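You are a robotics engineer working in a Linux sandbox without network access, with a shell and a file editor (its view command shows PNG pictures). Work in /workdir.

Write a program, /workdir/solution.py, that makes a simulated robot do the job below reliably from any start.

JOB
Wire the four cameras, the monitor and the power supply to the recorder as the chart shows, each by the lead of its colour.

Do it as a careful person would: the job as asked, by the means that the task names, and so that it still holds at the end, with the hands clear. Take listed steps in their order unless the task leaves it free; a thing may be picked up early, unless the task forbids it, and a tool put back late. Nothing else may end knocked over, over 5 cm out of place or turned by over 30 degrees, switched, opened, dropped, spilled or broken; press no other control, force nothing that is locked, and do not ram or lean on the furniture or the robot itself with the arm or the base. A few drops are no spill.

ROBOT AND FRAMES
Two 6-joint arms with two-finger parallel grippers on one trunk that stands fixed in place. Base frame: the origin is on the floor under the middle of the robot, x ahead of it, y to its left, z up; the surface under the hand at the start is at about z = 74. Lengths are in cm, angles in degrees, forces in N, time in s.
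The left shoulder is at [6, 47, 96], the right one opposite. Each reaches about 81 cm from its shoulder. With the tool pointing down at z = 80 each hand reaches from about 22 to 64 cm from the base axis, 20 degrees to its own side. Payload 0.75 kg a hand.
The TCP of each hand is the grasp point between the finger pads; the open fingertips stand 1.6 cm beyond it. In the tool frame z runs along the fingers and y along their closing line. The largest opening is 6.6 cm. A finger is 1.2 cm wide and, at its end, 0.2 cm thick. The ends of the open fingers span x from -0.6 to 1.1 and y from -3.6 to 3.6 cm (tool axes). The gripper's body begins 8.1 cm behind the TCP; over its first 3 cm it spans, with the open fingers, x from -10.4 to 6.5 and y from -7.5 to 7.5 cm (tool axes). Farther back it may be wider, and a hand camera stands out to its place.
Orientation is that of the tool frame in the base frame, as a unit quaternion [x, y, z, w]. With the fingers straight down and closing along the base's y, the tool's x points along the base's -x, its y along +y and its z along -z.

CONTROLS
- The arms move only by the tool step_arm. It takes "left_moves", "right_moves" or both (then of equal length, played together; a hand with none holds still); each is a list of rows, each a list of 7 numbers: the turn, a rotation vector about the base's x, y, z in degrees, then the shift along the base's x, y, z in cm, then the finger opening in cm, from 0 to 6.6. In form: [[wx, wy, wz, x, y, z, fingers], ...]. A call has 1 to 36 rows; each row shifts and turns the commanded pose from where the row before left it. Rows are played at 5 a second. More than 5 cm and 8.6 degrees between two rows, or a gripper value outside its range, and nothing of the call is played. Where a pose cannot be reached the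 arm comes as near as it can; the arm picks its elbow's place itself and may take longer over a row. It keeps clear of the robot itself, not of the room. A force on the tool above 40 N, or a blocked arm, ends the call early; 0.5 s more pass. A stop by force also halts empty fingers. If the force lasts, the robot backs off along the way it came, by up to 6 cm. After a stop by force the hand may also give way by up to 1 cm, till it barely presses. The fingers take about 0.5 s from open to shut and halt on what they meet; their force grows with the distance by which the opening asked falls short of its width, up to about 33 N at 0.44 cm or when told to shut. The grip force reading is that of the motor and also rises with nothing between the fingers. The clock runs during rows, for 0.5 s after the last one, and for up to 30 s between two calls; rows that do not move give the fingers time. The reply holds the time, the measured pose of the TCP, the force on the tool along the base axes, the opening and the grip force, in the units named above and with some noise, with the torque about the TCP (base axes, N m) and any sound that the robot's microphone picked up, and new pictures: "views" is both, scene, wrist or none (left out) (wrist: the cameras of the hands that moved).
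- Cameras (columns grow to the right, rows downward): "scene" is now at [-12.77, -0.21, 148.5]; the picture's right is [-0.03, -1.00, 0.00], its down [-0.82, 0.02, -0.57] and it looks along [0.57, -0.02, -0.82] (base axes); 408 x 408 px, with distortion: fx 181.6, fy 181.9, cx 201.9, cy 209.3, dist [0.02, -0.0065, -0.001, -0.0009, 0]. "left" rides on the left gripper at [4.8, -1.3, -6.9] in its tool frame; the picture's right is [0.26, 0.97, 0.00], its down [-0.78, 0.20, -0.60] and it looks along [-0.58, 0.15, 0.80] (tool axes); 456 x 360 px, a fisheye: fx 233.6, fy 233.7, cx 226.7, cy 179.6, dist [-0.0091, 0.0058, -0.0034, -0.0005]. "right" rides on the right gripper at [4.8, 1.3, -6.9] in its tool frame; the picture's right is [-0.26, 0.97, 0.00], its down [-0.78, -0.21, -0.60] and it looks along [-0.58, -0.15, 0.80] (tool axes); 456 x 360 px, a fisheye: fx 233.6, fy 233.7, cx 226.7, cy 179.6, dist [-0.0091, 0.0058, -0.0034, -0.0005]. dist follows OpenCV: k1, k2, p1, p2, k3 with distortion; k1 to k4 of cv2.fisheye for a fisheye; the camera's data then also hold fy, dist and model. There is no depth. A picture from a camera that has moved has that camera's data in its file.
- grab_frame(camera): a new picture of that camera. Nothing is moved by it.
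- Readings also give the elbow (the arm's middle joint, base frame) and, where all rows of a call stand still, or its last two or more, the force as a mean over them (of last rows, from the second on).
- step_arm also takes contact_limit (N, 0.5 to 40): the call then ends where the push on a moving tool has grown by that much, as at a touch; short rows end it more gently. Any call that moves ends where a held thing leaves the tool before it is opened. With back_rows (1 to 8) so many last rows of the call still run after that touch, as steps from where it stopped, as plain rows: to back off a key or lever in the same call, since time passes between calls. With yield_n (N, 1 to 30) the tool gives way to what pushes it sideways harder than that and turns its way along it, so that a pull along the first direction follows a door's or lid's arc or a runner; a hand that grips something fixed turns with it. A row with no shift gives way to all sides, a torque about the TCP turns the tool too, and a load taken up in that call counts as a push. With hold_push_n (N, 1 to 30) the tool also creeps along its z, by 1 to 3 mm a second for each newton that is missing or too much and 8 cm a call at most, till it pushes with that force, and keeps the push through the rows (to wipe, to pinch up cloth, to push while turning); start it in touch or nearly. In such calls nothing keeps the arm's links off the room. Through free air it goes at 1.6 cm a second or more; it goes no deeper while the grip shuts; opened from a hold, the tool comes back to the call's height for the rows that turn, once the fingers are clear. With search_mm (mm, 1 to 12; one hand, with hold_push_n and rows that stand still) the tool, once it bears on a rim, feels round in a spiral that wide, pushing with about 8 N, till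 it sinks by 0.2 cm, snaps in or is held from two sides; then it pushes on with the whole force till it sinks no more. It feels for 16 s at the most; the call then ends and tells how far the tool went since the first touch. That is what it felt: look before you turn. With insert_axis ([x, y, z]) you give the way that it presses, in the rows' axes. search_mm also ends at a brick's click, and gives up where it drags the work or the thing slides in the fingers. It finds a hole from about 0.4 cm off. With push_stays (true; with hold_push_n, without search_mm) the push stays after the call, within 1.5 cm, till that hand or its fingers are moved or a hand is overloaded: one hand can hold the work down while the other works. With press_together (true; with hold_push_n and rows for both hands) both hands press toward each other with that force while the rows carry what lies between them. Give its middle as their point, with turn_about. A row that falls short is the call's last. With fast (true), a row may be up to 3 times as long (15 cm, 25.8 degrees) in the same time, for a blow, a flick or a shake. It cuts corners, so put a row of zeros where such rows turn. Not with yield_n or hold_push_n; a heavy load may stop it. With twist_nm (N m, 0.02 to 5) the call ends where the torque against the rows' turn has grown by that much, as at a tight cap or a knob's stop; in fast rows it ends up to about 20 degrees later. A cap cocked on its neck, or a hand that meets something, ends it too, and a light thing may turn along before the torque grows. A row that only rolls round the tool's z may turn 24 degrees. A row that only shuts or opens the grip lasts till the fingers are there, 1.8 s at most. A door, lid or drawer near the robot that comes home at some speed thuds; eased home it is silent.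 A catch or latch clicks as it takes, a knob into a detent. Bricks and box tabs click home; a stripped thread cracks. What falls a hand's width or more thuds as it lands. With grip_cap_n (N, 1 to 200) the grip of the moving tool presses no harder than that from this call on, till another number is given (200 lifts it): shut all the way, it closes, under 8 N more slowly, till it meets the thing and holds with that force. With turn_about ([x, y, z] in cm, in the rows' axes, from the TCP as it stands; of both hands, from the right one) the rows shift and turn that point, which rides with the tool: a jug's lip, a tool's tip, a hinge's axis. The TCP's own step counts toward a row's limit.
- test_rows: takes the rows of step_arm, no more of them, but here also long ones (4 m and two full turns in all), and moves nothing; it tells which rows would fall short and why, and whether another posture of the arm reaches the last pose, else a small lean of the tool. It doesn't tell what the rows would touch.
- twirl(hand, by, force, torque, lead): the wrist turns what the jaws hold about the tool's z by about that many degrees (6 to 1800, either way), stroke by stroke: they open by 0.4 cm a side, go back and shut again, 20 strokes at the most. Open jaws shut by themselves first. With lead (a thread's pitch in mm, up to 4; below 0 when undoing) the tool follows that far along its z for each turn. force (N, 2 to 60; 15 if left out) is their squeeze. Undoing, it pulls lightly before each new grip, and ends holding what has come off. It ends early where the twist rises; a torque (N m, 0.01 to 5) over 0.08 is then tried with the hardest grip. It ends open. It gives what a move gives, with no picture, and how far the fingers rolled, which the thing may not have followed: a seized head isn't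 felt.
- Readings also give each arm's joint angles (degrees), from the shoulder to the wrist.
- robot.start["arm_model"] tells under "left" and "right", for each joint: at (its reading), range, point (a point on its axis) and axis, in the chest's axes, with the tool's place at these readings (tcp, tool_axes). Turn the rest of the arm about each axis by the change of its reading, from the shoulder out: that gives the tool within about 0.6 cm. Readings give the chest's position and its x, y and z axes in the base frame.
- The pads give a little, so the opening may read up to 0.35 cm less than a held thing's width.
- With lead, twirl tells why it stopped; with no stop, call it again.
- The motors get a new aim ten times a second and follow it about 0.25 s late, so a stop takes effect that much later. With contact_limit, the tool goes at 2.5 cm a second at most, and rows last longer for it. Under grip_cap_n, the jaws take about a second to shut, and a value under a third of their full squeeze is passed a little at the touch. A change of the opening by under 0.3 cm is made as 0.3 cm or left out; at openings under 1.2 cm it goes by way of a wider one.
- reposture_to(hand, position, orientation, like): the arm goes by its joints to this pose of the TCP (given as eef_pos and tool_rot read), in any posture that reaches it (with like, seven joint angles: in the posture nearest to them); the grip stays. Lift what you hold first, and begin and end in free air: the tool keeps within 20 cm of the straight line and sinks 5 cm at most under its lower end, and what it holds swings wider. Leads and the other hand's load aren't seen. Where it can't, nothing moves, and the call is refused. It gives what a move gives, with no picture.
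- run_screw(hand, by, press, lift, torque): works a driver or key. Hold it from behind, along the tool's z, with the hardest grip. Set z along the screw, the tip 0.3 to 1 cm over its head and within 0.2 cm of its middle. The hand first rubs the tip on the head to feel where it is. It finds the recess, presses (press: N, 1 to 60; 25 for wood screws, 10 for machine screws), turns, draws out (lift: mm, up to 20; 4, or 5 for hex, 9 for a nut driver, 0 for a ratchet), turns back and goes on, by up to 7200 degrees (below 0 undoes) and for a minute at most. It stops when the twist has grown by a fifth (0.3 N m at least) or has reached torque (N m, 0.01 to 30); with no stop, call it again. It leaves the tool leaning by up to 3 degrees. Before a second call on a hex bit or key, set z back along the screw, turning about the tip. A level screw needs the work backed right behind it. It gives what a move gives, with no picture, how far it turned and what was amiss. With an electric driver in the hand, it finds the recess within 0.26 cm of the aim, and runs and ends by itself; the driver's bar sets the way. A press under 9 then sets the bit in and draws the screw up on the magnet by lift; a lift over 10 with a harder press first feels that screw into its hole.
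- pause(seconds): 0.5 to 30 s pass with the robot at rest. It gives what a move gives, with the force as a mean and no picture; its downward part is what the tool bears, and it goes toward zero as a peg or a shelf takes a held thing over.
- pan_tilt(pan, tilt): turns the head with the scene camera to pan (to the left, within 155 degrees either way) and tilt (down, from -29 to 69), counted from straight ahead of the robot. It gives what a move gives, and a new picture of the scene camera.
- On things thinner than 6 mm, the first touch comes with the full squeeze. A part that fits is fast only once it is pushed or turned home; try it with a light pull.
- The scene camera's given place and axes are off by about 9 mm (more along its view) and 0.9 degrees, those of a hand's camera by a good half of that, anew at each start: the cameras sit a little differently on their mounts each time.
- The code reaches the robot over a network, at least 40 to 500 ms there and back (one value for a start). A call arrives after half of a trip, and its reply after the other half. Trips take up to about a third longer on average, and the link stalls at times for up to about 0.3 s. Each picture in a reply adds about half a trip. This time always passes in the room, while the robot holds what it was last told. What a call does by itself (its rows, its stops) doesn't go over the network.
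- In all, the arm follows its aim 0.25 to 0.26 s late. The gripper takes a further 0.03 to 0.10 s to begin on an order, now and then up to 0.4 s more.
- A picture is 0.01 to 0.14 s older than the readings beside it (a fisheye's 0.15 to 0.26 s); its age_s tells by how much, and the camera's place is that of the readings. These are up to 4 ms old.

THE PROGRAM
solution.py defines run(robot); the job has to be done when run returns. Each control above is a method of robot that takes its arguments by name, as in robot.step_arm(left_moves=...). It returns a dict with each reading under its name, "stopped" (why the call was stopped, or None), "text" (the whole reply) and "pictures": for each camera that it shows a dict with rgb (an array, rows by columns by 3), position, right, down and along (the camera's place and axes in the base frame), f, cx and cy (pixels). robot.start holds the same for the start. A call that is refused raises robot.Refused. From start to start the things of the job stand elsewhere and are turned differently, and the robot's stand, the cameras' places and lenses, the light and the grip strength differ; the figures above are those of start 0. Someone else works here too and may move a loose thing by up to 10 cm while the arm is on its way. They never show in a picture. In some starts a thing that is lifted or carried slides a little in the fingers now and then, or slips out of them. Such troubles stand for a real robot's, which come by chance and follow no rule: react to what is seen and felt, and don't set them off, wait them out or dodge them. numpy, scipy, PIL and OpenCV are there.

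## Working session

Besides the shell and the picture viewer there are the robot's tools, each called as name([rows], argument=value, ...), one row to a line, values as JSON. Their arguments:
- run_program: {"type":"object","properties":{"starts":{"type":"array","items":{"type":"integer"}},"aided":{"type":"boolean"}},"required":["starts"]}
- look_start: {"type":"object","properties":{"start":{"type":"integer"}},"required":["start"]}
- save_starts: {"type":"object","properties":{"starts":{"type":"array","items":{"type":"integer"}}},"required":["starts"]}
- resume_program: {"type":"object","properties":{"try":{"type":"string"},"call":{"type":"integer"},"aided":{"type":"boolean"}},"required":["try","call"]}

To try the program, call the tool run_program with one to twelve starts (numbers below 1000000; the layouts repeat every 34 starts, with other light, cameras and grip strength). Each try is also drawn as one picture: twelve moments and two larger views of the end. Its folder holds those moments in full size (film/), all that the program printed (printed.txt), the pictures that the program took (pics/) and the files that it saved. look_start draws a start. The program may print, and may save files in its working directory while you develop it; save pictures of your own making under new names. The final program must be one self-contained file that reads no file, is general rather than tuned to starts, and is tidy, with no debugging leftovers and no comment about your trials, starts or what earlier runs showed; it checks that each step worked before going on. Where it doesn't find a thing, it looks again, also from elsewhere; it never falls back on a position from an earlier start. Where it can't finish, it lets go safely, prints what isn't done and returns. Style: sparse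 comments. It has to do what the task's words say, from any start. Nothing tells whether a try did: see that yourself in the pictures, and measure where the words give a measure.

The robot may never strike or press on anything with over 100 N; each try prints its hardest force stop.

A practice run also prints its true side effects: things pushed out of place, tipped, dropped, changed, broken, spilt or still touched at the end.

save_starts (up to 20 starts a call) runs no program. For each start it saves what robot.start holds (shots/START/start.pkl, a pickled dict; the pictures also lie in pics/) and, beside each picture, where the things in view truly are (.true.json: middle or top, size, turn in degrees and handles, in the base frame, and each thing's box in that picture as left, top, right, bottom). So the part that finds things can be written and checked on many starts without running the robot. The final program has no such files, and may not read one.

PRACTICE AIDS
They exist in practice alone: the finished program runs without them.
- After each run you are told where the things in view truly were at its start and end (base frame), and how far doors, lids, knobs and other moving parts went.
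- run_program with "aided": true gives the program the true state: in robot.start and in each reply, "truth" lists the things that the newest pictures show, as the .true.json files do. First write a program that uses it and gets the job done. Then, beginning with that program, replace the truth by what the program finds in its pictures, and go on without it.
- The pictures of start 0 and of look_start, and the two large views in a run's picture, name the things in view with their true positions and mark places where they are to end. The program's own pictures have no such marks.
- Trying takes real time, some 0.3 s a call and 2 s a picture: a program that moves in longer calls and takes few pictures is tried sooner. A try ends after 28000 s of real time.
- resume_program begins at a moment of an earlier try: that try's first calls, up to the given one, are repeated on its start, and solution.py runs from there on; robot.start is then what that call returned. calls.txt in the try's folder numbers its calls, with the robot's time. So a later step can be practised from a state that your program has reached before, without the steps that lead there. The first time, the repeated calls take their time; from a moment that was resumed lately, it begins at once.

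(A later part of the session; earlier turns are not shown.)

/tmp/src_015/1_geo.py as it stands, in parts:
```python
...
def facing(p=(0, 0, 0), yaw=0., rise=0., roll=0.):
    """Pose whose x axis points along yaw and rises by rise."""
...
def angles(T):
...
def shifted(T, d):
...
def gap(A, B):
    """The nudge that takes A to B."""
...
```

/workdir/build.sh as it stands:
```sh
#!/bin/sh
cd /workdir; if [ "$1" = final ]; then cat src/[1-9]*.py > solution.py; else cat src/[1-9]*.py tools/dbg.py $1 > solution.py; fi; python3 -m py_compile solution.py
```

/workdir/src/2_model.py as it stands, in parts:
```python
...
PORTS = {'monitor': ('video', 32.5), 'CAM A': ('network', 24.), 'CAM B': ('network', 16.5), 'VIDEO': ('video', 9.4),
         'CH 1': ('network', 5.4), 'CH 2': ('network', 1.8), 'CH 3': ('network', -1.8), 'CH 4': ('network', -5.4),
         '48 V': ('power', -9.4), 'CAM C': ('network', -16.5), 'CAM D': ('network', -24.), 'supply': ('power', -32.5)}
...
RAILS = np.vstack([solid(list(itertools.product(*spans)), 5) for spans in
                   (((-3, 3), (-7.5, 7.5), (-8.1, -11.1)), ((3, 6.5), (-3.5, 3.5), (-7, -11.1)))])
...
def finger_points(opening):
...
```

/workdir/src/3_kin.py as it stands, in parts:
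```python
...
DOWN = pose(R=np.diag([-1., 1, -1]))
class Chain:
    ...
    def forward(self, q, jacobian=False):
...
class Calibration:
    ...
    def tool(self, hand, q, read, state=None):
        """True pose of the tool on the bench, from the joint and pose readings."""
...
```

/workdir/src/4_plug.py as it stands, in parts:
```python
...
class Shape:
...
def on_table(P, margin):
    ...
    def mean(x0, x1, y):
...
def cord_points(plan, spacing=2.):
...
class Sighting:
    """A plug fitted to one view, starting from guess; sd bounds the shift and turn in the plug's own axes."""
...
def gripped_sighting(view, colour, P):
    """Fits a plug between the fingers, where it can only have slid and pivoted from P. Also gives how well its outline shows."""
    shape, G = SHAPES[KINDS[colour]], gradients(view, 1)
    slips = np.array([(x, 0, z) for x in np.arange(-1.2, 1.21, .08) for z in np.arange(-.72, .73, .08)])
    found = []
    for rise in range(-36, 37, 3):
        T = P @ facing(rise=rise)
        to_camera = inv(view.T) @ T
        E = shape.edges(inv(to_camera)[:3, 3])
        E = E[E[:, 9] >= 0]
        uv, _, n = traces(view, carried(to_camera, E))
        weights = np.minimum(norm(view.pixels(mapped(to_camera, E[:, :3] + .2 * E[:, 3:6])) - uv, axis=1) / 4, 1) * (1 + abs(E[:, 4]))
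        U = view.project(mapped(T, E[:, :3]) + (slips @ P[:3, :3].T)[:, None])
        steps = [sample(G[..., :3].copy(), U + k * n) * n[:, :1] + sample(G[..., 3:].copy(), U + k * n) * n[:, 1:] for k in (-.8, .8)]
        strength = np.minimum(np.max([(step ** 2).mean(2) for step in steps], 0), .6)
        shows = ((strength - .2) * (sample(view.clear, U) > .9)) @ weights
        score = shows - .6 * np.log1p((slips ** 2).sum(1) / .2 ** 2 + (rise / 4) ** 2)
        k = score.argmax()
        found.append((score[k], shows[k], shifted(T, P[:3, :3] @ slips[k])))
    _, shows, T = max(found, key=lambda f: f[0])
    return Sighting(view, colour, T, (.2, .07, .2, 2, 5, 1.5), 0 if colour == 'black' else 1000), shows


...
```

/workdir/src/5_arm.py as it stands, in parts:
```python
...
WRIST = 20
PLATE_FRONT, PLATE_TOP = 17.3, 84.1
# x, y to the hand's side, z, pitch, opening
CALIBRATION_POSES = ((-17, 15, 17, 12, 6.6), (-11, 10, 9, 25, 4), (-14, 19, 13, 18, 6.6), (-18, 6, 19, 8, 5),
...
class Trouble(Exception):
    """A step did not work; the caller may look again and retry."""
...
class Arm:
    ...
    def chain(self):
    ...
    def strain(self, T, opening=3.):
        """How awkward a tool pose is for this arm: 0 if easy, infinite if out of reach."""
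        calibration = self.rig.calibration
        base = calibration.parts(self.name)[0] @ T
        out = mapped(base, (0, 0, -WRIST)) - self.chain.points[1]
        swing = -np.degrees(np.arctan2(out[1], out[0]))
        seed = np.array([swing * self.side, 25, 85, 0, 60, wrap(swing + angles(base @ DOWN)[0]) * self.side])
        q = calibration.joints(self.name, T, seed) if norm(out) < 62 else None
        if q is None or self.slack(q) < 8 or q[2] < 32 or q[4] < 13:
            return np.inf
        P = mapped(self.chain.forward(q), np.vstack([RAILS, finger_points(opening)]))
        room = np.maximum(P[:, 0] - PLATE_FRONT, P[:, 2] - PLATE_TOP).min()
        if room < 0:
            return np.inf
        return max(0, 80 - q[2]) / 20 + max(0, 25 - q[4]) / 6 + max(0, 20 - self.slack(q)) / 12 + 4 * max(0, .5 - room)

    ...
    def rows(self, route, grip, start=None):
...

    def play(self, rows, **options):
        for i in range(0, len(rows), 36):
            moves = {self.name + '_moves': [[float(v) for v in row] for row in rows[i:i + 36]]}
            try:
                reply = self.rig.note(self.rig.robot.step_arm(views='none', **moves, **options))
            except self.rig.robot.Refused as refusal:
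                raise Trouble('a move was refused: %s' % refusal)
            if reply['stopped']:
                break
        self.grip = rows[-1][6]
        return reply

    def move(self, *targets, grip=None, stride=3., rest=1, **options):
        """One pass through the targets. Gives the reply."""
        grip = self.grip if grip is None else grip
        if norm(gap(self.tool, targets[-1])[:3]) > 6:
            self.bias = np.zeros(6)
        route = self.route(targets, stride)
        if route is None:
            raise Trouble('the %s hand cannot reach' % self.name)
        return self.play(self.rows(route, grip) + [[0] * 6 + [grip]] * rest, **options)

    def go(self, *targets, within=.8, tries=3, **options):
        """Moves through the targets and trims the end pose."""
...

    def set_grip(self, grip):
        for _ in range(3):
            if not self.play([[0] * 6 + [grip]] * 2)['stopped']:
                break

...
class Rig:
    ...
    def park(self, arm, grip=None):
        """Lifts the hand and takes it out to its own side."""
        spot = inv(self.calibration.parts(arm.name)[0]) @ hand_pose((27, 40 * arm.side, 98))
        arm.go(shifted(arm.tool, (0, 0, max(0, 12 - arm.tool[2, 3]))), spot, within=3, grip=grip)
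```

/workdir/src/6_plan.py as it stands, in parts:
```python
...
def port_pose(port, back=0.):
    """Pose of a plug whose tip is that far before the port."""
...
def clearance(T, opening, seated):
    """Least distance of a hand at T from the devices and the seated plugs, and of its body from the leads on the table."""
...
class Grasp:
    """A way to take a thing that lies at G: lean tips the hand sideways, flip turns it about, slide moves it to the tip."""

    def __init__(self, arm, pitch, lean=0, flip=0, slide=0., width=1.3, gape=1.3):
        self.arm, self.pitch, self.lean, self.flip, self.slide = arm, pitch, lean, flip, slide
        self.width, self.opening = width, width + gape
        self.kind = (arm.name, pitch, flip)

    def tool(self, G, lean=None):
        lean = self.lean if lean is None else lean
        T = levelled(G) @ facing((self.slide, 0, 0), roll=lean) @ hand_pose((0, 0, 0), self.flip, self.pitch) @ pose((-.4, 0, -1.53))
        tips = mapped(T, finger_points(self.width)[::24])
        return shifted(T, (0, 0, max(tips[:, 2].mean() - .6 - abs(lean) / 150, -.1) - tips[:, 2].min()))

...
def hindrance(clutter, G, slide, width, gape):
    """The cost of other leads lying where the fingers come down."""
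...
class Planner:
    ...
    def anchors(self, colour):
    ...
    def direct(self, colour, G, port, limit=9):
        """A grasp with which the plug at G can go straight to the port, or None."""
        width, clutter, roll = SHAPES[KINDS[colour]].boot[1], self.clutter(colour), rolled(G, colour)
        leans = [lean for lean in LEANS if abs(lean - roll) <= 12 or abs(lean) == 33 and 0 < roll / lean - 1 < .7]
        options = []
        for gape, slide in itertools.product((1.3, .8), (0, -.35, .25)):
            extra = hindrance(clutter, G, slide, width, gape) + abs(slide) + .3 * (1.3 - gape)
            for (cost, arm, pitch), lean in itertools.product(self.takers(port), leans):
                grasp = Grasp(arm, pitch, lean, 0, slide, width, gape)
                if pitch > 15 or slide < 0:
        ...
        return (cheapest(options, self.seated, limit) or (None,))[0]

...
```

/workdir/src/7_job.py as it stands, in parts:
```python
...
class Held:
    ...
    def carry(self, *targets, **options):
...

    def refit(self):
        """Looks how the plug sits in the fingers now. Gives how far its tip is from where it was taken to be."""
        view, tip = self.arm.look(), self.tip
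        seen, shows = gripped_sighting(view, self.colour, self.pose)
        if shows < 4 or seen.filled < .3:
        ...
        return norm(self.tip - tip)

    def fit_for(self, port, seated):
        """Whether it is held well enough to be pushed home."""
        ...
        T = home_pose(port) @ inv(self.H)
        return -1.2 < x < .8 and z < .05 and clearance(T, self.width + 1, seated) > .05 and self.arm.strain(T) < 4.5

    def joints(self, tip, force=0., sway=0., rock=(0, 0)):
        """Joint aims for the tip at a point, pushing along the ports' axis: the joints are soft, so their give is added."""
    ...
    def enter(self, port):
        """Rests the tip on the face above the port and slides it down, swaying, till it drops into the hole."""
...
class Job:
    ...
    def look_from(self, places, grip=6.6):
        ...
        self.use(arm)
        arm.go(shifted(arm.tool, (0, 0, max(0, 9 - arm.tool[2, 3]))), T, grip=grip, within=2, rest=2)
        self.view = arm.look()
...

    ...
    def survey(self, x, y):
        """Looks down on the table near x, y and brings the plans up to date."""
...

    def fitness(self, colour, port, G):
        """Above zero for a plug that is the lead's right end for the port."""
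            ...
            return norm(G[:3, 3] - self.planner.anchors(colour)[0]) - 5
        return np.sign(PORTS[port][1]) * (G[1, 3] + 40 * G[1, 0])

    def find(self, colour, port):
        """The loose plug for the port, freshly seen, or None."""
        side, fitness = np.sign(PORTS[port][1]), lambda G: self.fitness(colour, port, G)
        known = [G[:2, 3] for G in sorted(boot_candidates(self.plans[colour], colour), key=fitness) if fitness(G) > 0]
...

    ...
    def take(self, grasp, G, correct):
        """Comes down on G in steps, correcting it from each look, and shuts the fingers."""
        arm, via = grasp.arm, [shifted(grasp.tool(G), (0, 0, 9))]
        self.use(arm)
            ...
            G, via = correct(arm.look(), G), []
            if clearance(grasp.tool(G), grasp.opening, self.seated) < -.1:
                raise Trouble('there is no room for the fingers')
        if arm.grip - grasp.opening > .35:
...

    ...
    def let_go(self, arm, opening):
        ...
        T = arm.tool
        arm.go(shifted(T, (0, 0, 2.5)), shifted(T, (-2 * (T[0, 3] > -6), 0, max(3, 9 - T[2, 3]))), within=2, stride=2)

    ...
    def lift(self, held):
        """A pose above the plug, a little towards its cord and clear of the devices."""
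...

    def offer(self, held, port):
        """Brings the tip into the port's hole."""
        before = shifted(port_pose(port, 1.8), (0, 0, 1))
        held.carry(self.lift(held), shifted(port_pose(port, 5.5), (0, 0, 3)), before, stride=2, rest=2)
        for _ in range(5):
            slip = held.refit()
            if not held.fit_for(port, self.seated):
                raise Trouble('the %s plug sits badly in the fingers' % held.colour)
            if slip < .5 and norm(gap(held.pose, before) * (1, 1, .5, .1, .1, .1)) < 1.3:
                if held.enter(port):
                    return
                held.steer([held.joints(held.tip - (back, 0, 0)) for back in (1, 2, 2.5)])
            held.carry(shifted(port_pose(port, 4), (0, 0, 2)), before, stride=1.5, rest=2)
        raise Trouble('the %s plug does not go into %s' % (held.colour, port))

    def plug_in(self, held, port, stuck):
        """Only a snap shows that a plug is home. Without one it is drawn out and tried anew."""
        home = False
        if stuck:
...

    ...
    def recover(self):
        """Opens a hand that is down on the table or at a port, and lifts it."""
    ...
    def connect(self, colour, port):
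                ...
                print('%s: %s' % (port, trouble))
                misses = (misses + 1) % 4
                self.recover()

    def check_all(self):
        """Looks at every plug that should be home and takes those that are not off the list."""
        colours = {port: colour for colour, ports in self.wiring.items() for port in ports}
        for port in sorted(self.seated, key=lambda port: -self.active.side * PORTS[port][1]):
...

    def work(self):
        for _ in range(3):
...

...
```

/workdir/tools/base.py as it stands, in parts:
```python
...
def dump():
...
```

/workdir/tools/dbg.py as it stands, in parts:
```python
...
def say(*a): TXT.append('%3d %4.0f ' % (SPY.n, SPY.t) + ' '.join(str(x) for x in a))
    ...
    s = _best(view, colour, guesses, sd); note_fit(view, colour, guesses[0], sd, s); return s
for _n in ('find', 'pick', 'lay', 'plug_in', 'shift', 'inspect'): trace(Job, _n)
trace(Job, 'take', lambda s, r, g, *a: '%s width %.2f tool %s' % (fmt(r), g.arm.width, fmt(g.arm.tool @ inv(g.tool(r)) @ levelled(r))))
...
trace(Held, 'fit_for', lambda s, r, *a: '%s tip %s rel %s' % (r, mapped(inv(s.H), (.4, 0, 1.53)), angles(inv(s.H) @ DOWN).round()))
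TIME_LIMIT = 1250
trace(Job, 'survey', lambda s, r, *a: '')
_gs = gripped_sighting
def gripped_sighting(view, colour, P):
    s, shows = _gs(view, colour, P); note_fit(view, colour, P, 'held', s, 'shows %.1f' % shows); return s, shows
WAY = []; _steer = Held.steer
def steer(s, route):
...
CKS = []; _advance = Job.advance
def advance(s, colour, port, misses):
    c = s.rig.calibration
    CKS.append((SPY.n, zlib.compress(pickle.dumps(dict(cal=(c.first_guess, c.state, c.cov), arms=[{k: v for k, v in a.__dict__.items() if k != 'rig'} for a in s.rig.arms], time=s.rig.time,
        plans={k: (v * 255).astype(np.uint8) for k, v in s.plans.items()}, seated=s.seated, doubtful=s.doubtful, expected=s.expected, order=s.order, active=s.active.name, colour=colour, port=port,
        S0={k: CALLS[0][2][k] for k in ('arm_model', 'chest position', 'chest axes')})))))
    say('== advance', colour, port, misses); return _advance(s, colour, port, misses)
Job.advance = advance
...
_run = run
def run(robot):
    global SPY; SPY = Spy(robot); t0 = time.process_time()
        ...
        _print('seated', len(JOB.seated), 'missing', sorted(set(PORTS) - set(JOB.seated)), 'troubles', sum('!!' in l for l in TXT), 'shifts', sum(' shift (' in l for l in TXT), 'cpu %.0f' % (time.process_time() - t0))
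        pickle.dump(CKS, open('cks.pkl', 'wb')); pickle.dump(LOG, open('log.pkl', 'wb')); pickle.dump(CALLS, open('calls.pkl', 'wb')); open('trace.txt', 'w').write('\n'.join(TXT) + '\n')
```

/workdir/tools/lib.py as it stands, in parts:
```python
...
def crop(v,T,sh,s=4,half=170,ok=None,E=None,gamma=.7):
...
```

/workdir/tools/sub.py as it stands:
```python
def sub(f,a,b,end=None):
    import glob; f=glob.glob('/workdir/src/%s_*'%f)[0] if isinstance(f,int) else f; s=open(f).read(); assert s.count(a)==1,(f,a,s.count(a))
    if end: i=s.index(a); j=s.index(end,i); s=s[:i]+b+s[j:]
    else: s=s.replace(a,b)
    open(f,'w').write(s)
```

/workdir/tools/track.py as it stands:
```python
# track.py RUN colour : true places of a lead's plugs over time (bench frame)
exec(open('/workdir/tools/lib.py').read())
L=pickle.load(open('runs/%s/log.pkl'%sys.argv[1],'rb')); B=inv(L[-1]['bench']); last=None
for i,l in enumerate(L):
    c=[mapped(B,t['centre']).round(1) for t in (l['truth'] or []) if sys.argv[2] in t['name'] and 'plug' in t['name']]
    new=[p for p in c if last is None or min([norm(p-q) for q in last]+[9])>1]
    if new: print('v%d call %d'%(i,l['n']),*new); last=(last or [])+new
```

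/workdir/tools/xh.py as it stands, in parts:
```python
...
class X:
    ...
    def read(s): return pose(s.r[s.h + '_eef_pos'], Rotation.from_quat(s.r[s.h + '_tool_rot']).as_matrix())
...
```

View /workdir/v/a.png

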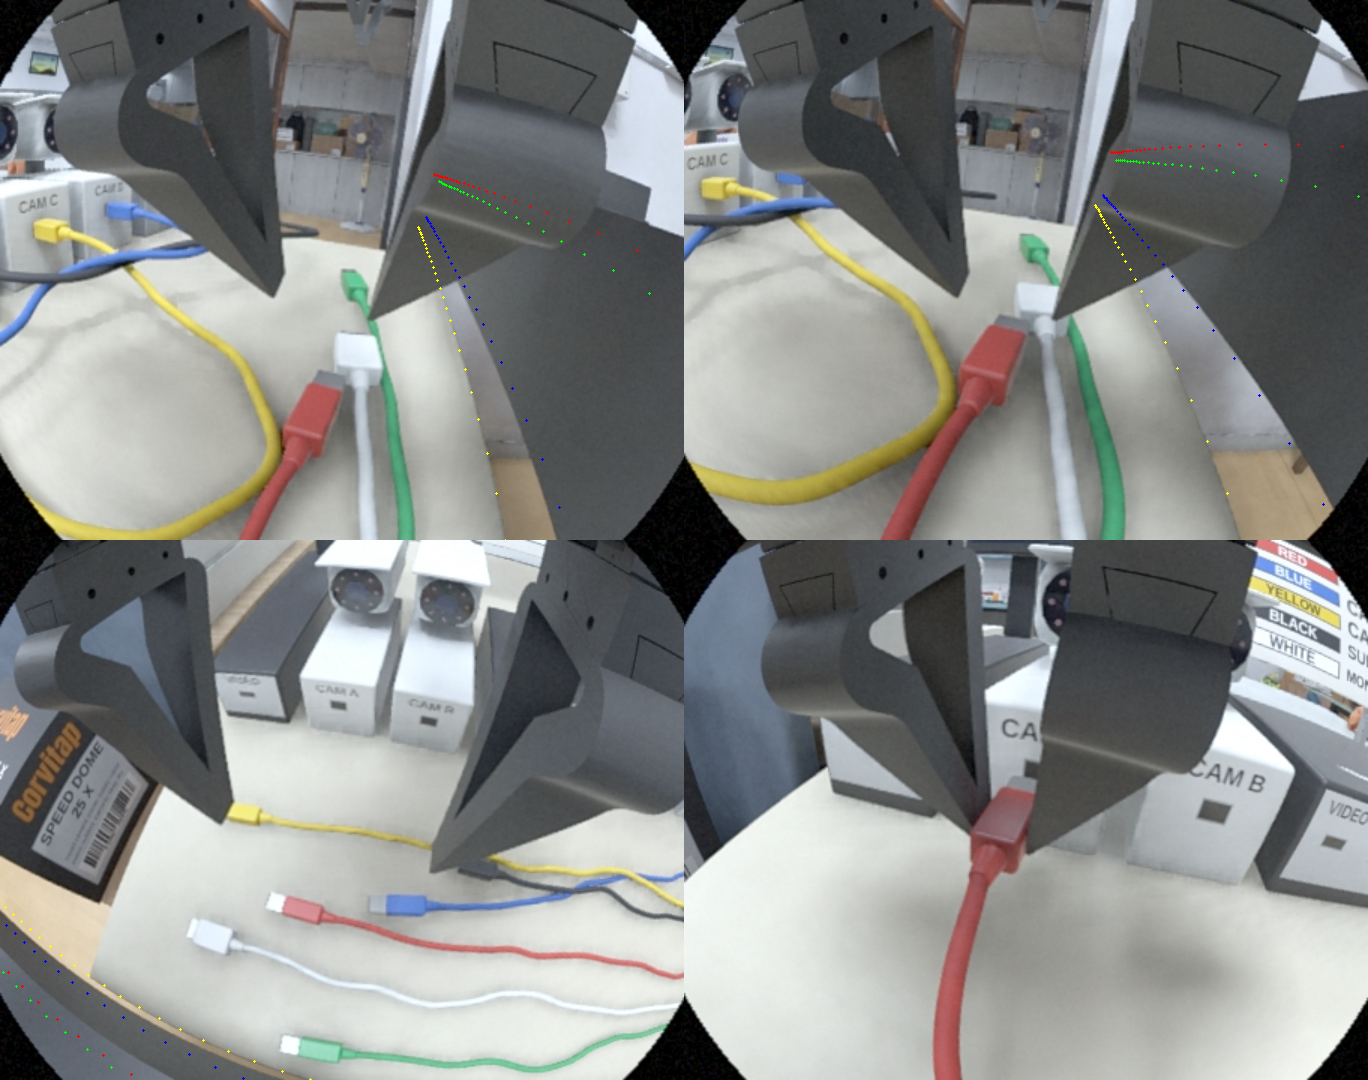

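```bash
cd /workdir
python3 - <<'E'
exec(open('tools/sub.py').read())
# plate
sub(5, """        P = mapped(self.chain.forward(q), np.vstack([RAILS, finger_points(opening)]))
""", """        # The robot keeps the hand as it reads it off its own plate; the true hand has to stay off as well.
        P = np.vstack([mapped(tool, np.vstack([RAILS, finger_points(opening)])) for tool in (self.chain.forward(q), base)])
""")
sub(5, "4 * max(0, .5 - room)", "3 * max(0, .8 - room)")
sub(5, "PLATE_FRONT, PLATE_TOP = 17.3, 84.1", "PLATE_FRONT, PLATE_TOP = 17.3, 84.1\nTRAVEL_Z = 11")
sub(5, "        return self.play(self.rows(route, grip) + [[0] * 6 + [grip]] * rest, **options)",
"""        if "robot's body" in self.play(self.rows(route, grip) + [[0] * 6 + [grip]] * rest)['text']:
            self.play([[0, 0, 0, .6, 0, .6, grip]])""")
sub(5, """    def move(self, *targets, grip=None, stride=3., rest=1, **options):
        \"\"\"One pass through the targets. Gives the reply.\"\"\"""", """    def move(self, *targets, grip=None, stride=3., rest=1):
        \"\"\"One pass through the targets. Where the robot's plate is in the way, the hand backs off it.\"\"\"""")
sub(5, "    def play(self, rows, **options):", "    def play(self, rows):")
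sub(5, "**moves, **options))", "**moves))")
sub(5, """    def set_grip(self""", """    def raised(self):
        return shifted(self.tool, (0, 0, max(0, TRAVEL_Z - self.tool[2, 3])))

    def set_grip(self""")
sub(5, "arm.go(shifted(arm.tool, (0, 0, max(0, 12 - arm.tool[2, 3]))), spot", "arm.go(arm.raised(), spot")
sub(7, "arm.go(shifted(arm.tool, (0, 0, max(0, 9 - arm.tool[2, 3]))), T,", "arm.go(arm.raised(), T,")
sub(7, "[shifted(grasp.tool(G), (0, 0, 9))]", "[shifted(grasp.tool(G), (0, 0, TRAVEL_Z - max(G[2, 3], 1)))]")
sub(7, "max(3, 9 - T[2, 3])", "max(3, TRAVEL_Z - 1 - T[2, 3])")
sub(7, """            if clearance(grasp.tool(G), grasp.opening, self.seated) < -.1:
                raise Trouble('there is no room for the fingers')""", """            if clearance(grasp.tool(G), grasp.opening, self.seated) < -.1 or arm.strain(grasp.tool(G), grasp.opening) == np.inf:
                raise Trouble('there is no room for the hand')""")
# deeper grip
sub(6, "slide=0., width=1.3, gape=1.3):", "slide=0., width=1.3, gape=1.3, depth=.6):")
sub(6, "        self.width, self.opening = width, width + gape", "        self.width, self.opening, self.depth = width, width + gape, depth")
sub(6, "tips[:, 2].mean() - .6 - abs(lean)", "tips[:, 2].mean() - self.depth - abs(lean)")
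sub(6, """            extra = hindrance(clutter, G, slide, width, gape) + abs(slide) + .3 * (1.3 - gape)
""", """            hindered = hindrance(clutter, G, slide, width, gape)
            extra, depth = hindered + abs(slide) + .3 * (1.3 - gape), .6 if hindered > .3 or G[2, 3] > 2.5 else .9
""")
sub(6, "Grasp(arm, pitch, lean, 0, slide, width, gape)", "Grasp(arm, pitch, lean, 0, slide, width, gape, depth)")
# in-hand fit
sub(4, "def gripped_sighting(view, colour, P):", "def gripped_sighting(view, colour, P, trust):")
sub(4, "score = shows - .6 * np.log1p(", "score = shows - .6 * trust * np.log1p(")
sub(4, "Sighting(view, colour, T, (.2, .07, .2, 2, 5, 1.5), 0 if", "Sighting(view, colour, T, np.array([.2, .07, .2, 2, 5, 1.5]) / trust, 0 if")
sub(7, "    def refit(self):", "    def refit(self, trust=1.):")
sub(7, "gripped_sighting(view, self.colour, self.pose)", "gripped_sighting(view, self.colour, self.pose, trust)")
sub(7, "and z < .05 and", "and z < .2 and")
sub(7, "    def offer(self, held, port):", '''    def offer(self, held, port):
        """Brings the tip into the port's hole. The plug is first measured farther back, where only the table shows behind it."""
        before = shifted(port_pose(port, 1.8), (0, 0, 1))
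        back = facing(port_pose(port, 7)[:3, 3] + (0, 0, 2), rise=np.clip(18 - angles(inv(held.H) @ DOWN)[1], -15, 0))
        held.carry(self.lift(held), shifted(back, (0, 0, 1.5)), back, stride=2, rest=2)
        for _ in range(4):
            held.refit()
            if not held.fit_for(port, self.seated):
                raise Trouble('the %s plug sits badly in the fingers' % held.colour)
            held.carry(before, stride=1.5, rest=2)
            if held.refit(2.5) < .5 and norm(gap(held.pose, before) * (1, 1, .5, .1, .1, .1)) < 1.3:
                if held.enter(port):
                    return
                held.steer([held.joints(held.tip - (way, 0, 0)) for way in (1, 2, 2.5)])
            held.carry(back, stride=1.5, rest=2)
        raise Trouble('the %s plug does not go into %s' % (held.colour, port))

''', "    def plug_in(")
# order
sub(7, "    def fitness(self, colour, port, G):", '''    def side(self, colour, port):
        """1 for the left one of a lead's two ports, -1 for the right one."""
        return np.sign(PORTS[port][1] - np.mean([PORTS[p][1] for p in self.wiring[colour]]))

    def fitness(self, colour, port, G):''')
sub(7, "return np.sign(PORTS[port][1]) * (G[1, 3] + 40 * G[1, 0])", "return self.side(colour, port) * (G[1, 3] + 40 * G[1, 0])")
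sub(7, "side, fitness = np.sign(PORTS[port][1]), lambda", "side, fitness = self.side(colour, port), lambda")
sub(7, "    def work(self):", '''    def next_lead(self, waiting):
        """A loose lead that hangs over the table's edge comes first, by its other end. Gives its colour and ports in order."""
        for y in (18 * self.active.side, -18 * self.active.side):
            self.survey(-17, y)
        for colour in waiting:
            points = [] if self.planner.anchors(colour) else cord_points(self.plans[colour])
            for p in (mapped(C, (way, 0, 0)) for C in points for way in (-3.5, 3.5)):
                if p[0] < -5 and not on_table(p, 0):
                    side = p[1] - np.mean([C[1, 3] for C in points])
                    return colour, sorted(self.wiring[colour], key=lambda port: side * PORTS[port][1])
        return waiting[0], self.wiring[waiting[0]]

    def work(self):
        for _ in range(3):
            waiting = [colour for colour in self.order if not self.seated.issuperset(self.wiring[colour])]
            while waiting and self.rig.time < TIME_LIMIT:
                colour, ports = self.next_lead(waiting)
                waiting.remove(colour)
                for port in ports:
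                    self.connect(colour, port)
            self.check_all()
            if len(self.seated) == len(PORTS):
                break


''', "def run(robot):")
sub(7, """                misses = (misses + 1) % 4
                self.recover()
""", """                self.recover()
                if misses and not cord_points(self.plans[colour]) and colour not in self.expected:
                    return
                misses = (misses + 1) % 4
""")
sub('tools/dbg.py', """def gripped_sighting(view, colour, P):
    s, shows = _gs(view, colour, P)""", """def gripped_sighting(view, colour, P, trust):
    s, shows = _gs(view, colour, P, trust)""")
sub('tools/dbg.py', "'shift', 'inspect'): trace", "'shift', 'inspect', 'next_lead'): trace")
sub('tools/dbg.py', "TIME_LIMIT = 1250", "TIME_LIMIT = 1500")
sub('tools/dbg.py', "        pickle.dump(CKS, open('cks.pkl', 'wb')); ", "        ")
sub('tools/dbg.py', "    c = s.rig.calibration\n", "", "    say('== advance'")
E
grep -n 'options' src/*.py; ./build.sh
```

```text
src/5_arm.py:126:    def go(self, *targets, within=.8, tries=3, **options):
src/5_arm.py:129:            self.move(*targets, **options)
src/6_plan.py:77:def cheapest(options, seated, limit):
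src/6_plan.py:78:    """Of (cost, grasp, pose) options the cheapest grasp and its pose, the arm's effort counted in; None above the limit."""
src/6_plan.py:80:    for cost, grasp, G in sorted(options, key=lambda option: option[0]):
src/6_plan.py:114:        options = []
src/6_plan.py:121:                    options.append((cost + extra + abs(lean - roll) / 10 + 1.5 * self.failed.count(grasp.kind), grasp, G))
src/6_plan.py:122:        return (cheapest(options, self.seated, limit) or (None,))[0]
src/6_plan.py:130:        options = []
src/6_plan.py:139:                options.append((cost + abs(lean - wanted) / 15 + pitch / 60 + flip / 360 * (C is G) + max(0, backwards)
src/6_plan.py:141:        return cheapest(options, self.seated, 20)
src/7_job.py:39:    def carry(self, *targets, **options):
src/7_job.py:40:        self.arm.move(*(T @ inv(self.H) for T in targets), **options)
```

```bash
cd /workdir && cat build.sh && wc -l src/* && ls runs | tail -5
```

```text
#!/bin/sh
cd /workdir; if [ "$1" = final ]; then cat src/[1-9]*.py > solution.py; else cat src/[1-9]*.py tools/dbg.py $1 > solution.py; fi; python3 -m py_compile solution.py
  227 src/1_geo.py
   68 src/2_model.py
  130 src/3_kin.py
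  233 src/4_plug.py
  206 src/5_arm.py
  154 src/6_plan.py
  461 src/7_job.py
 1479 total
033_start6
033_start7
034_start7
035_start7
036_start7
```

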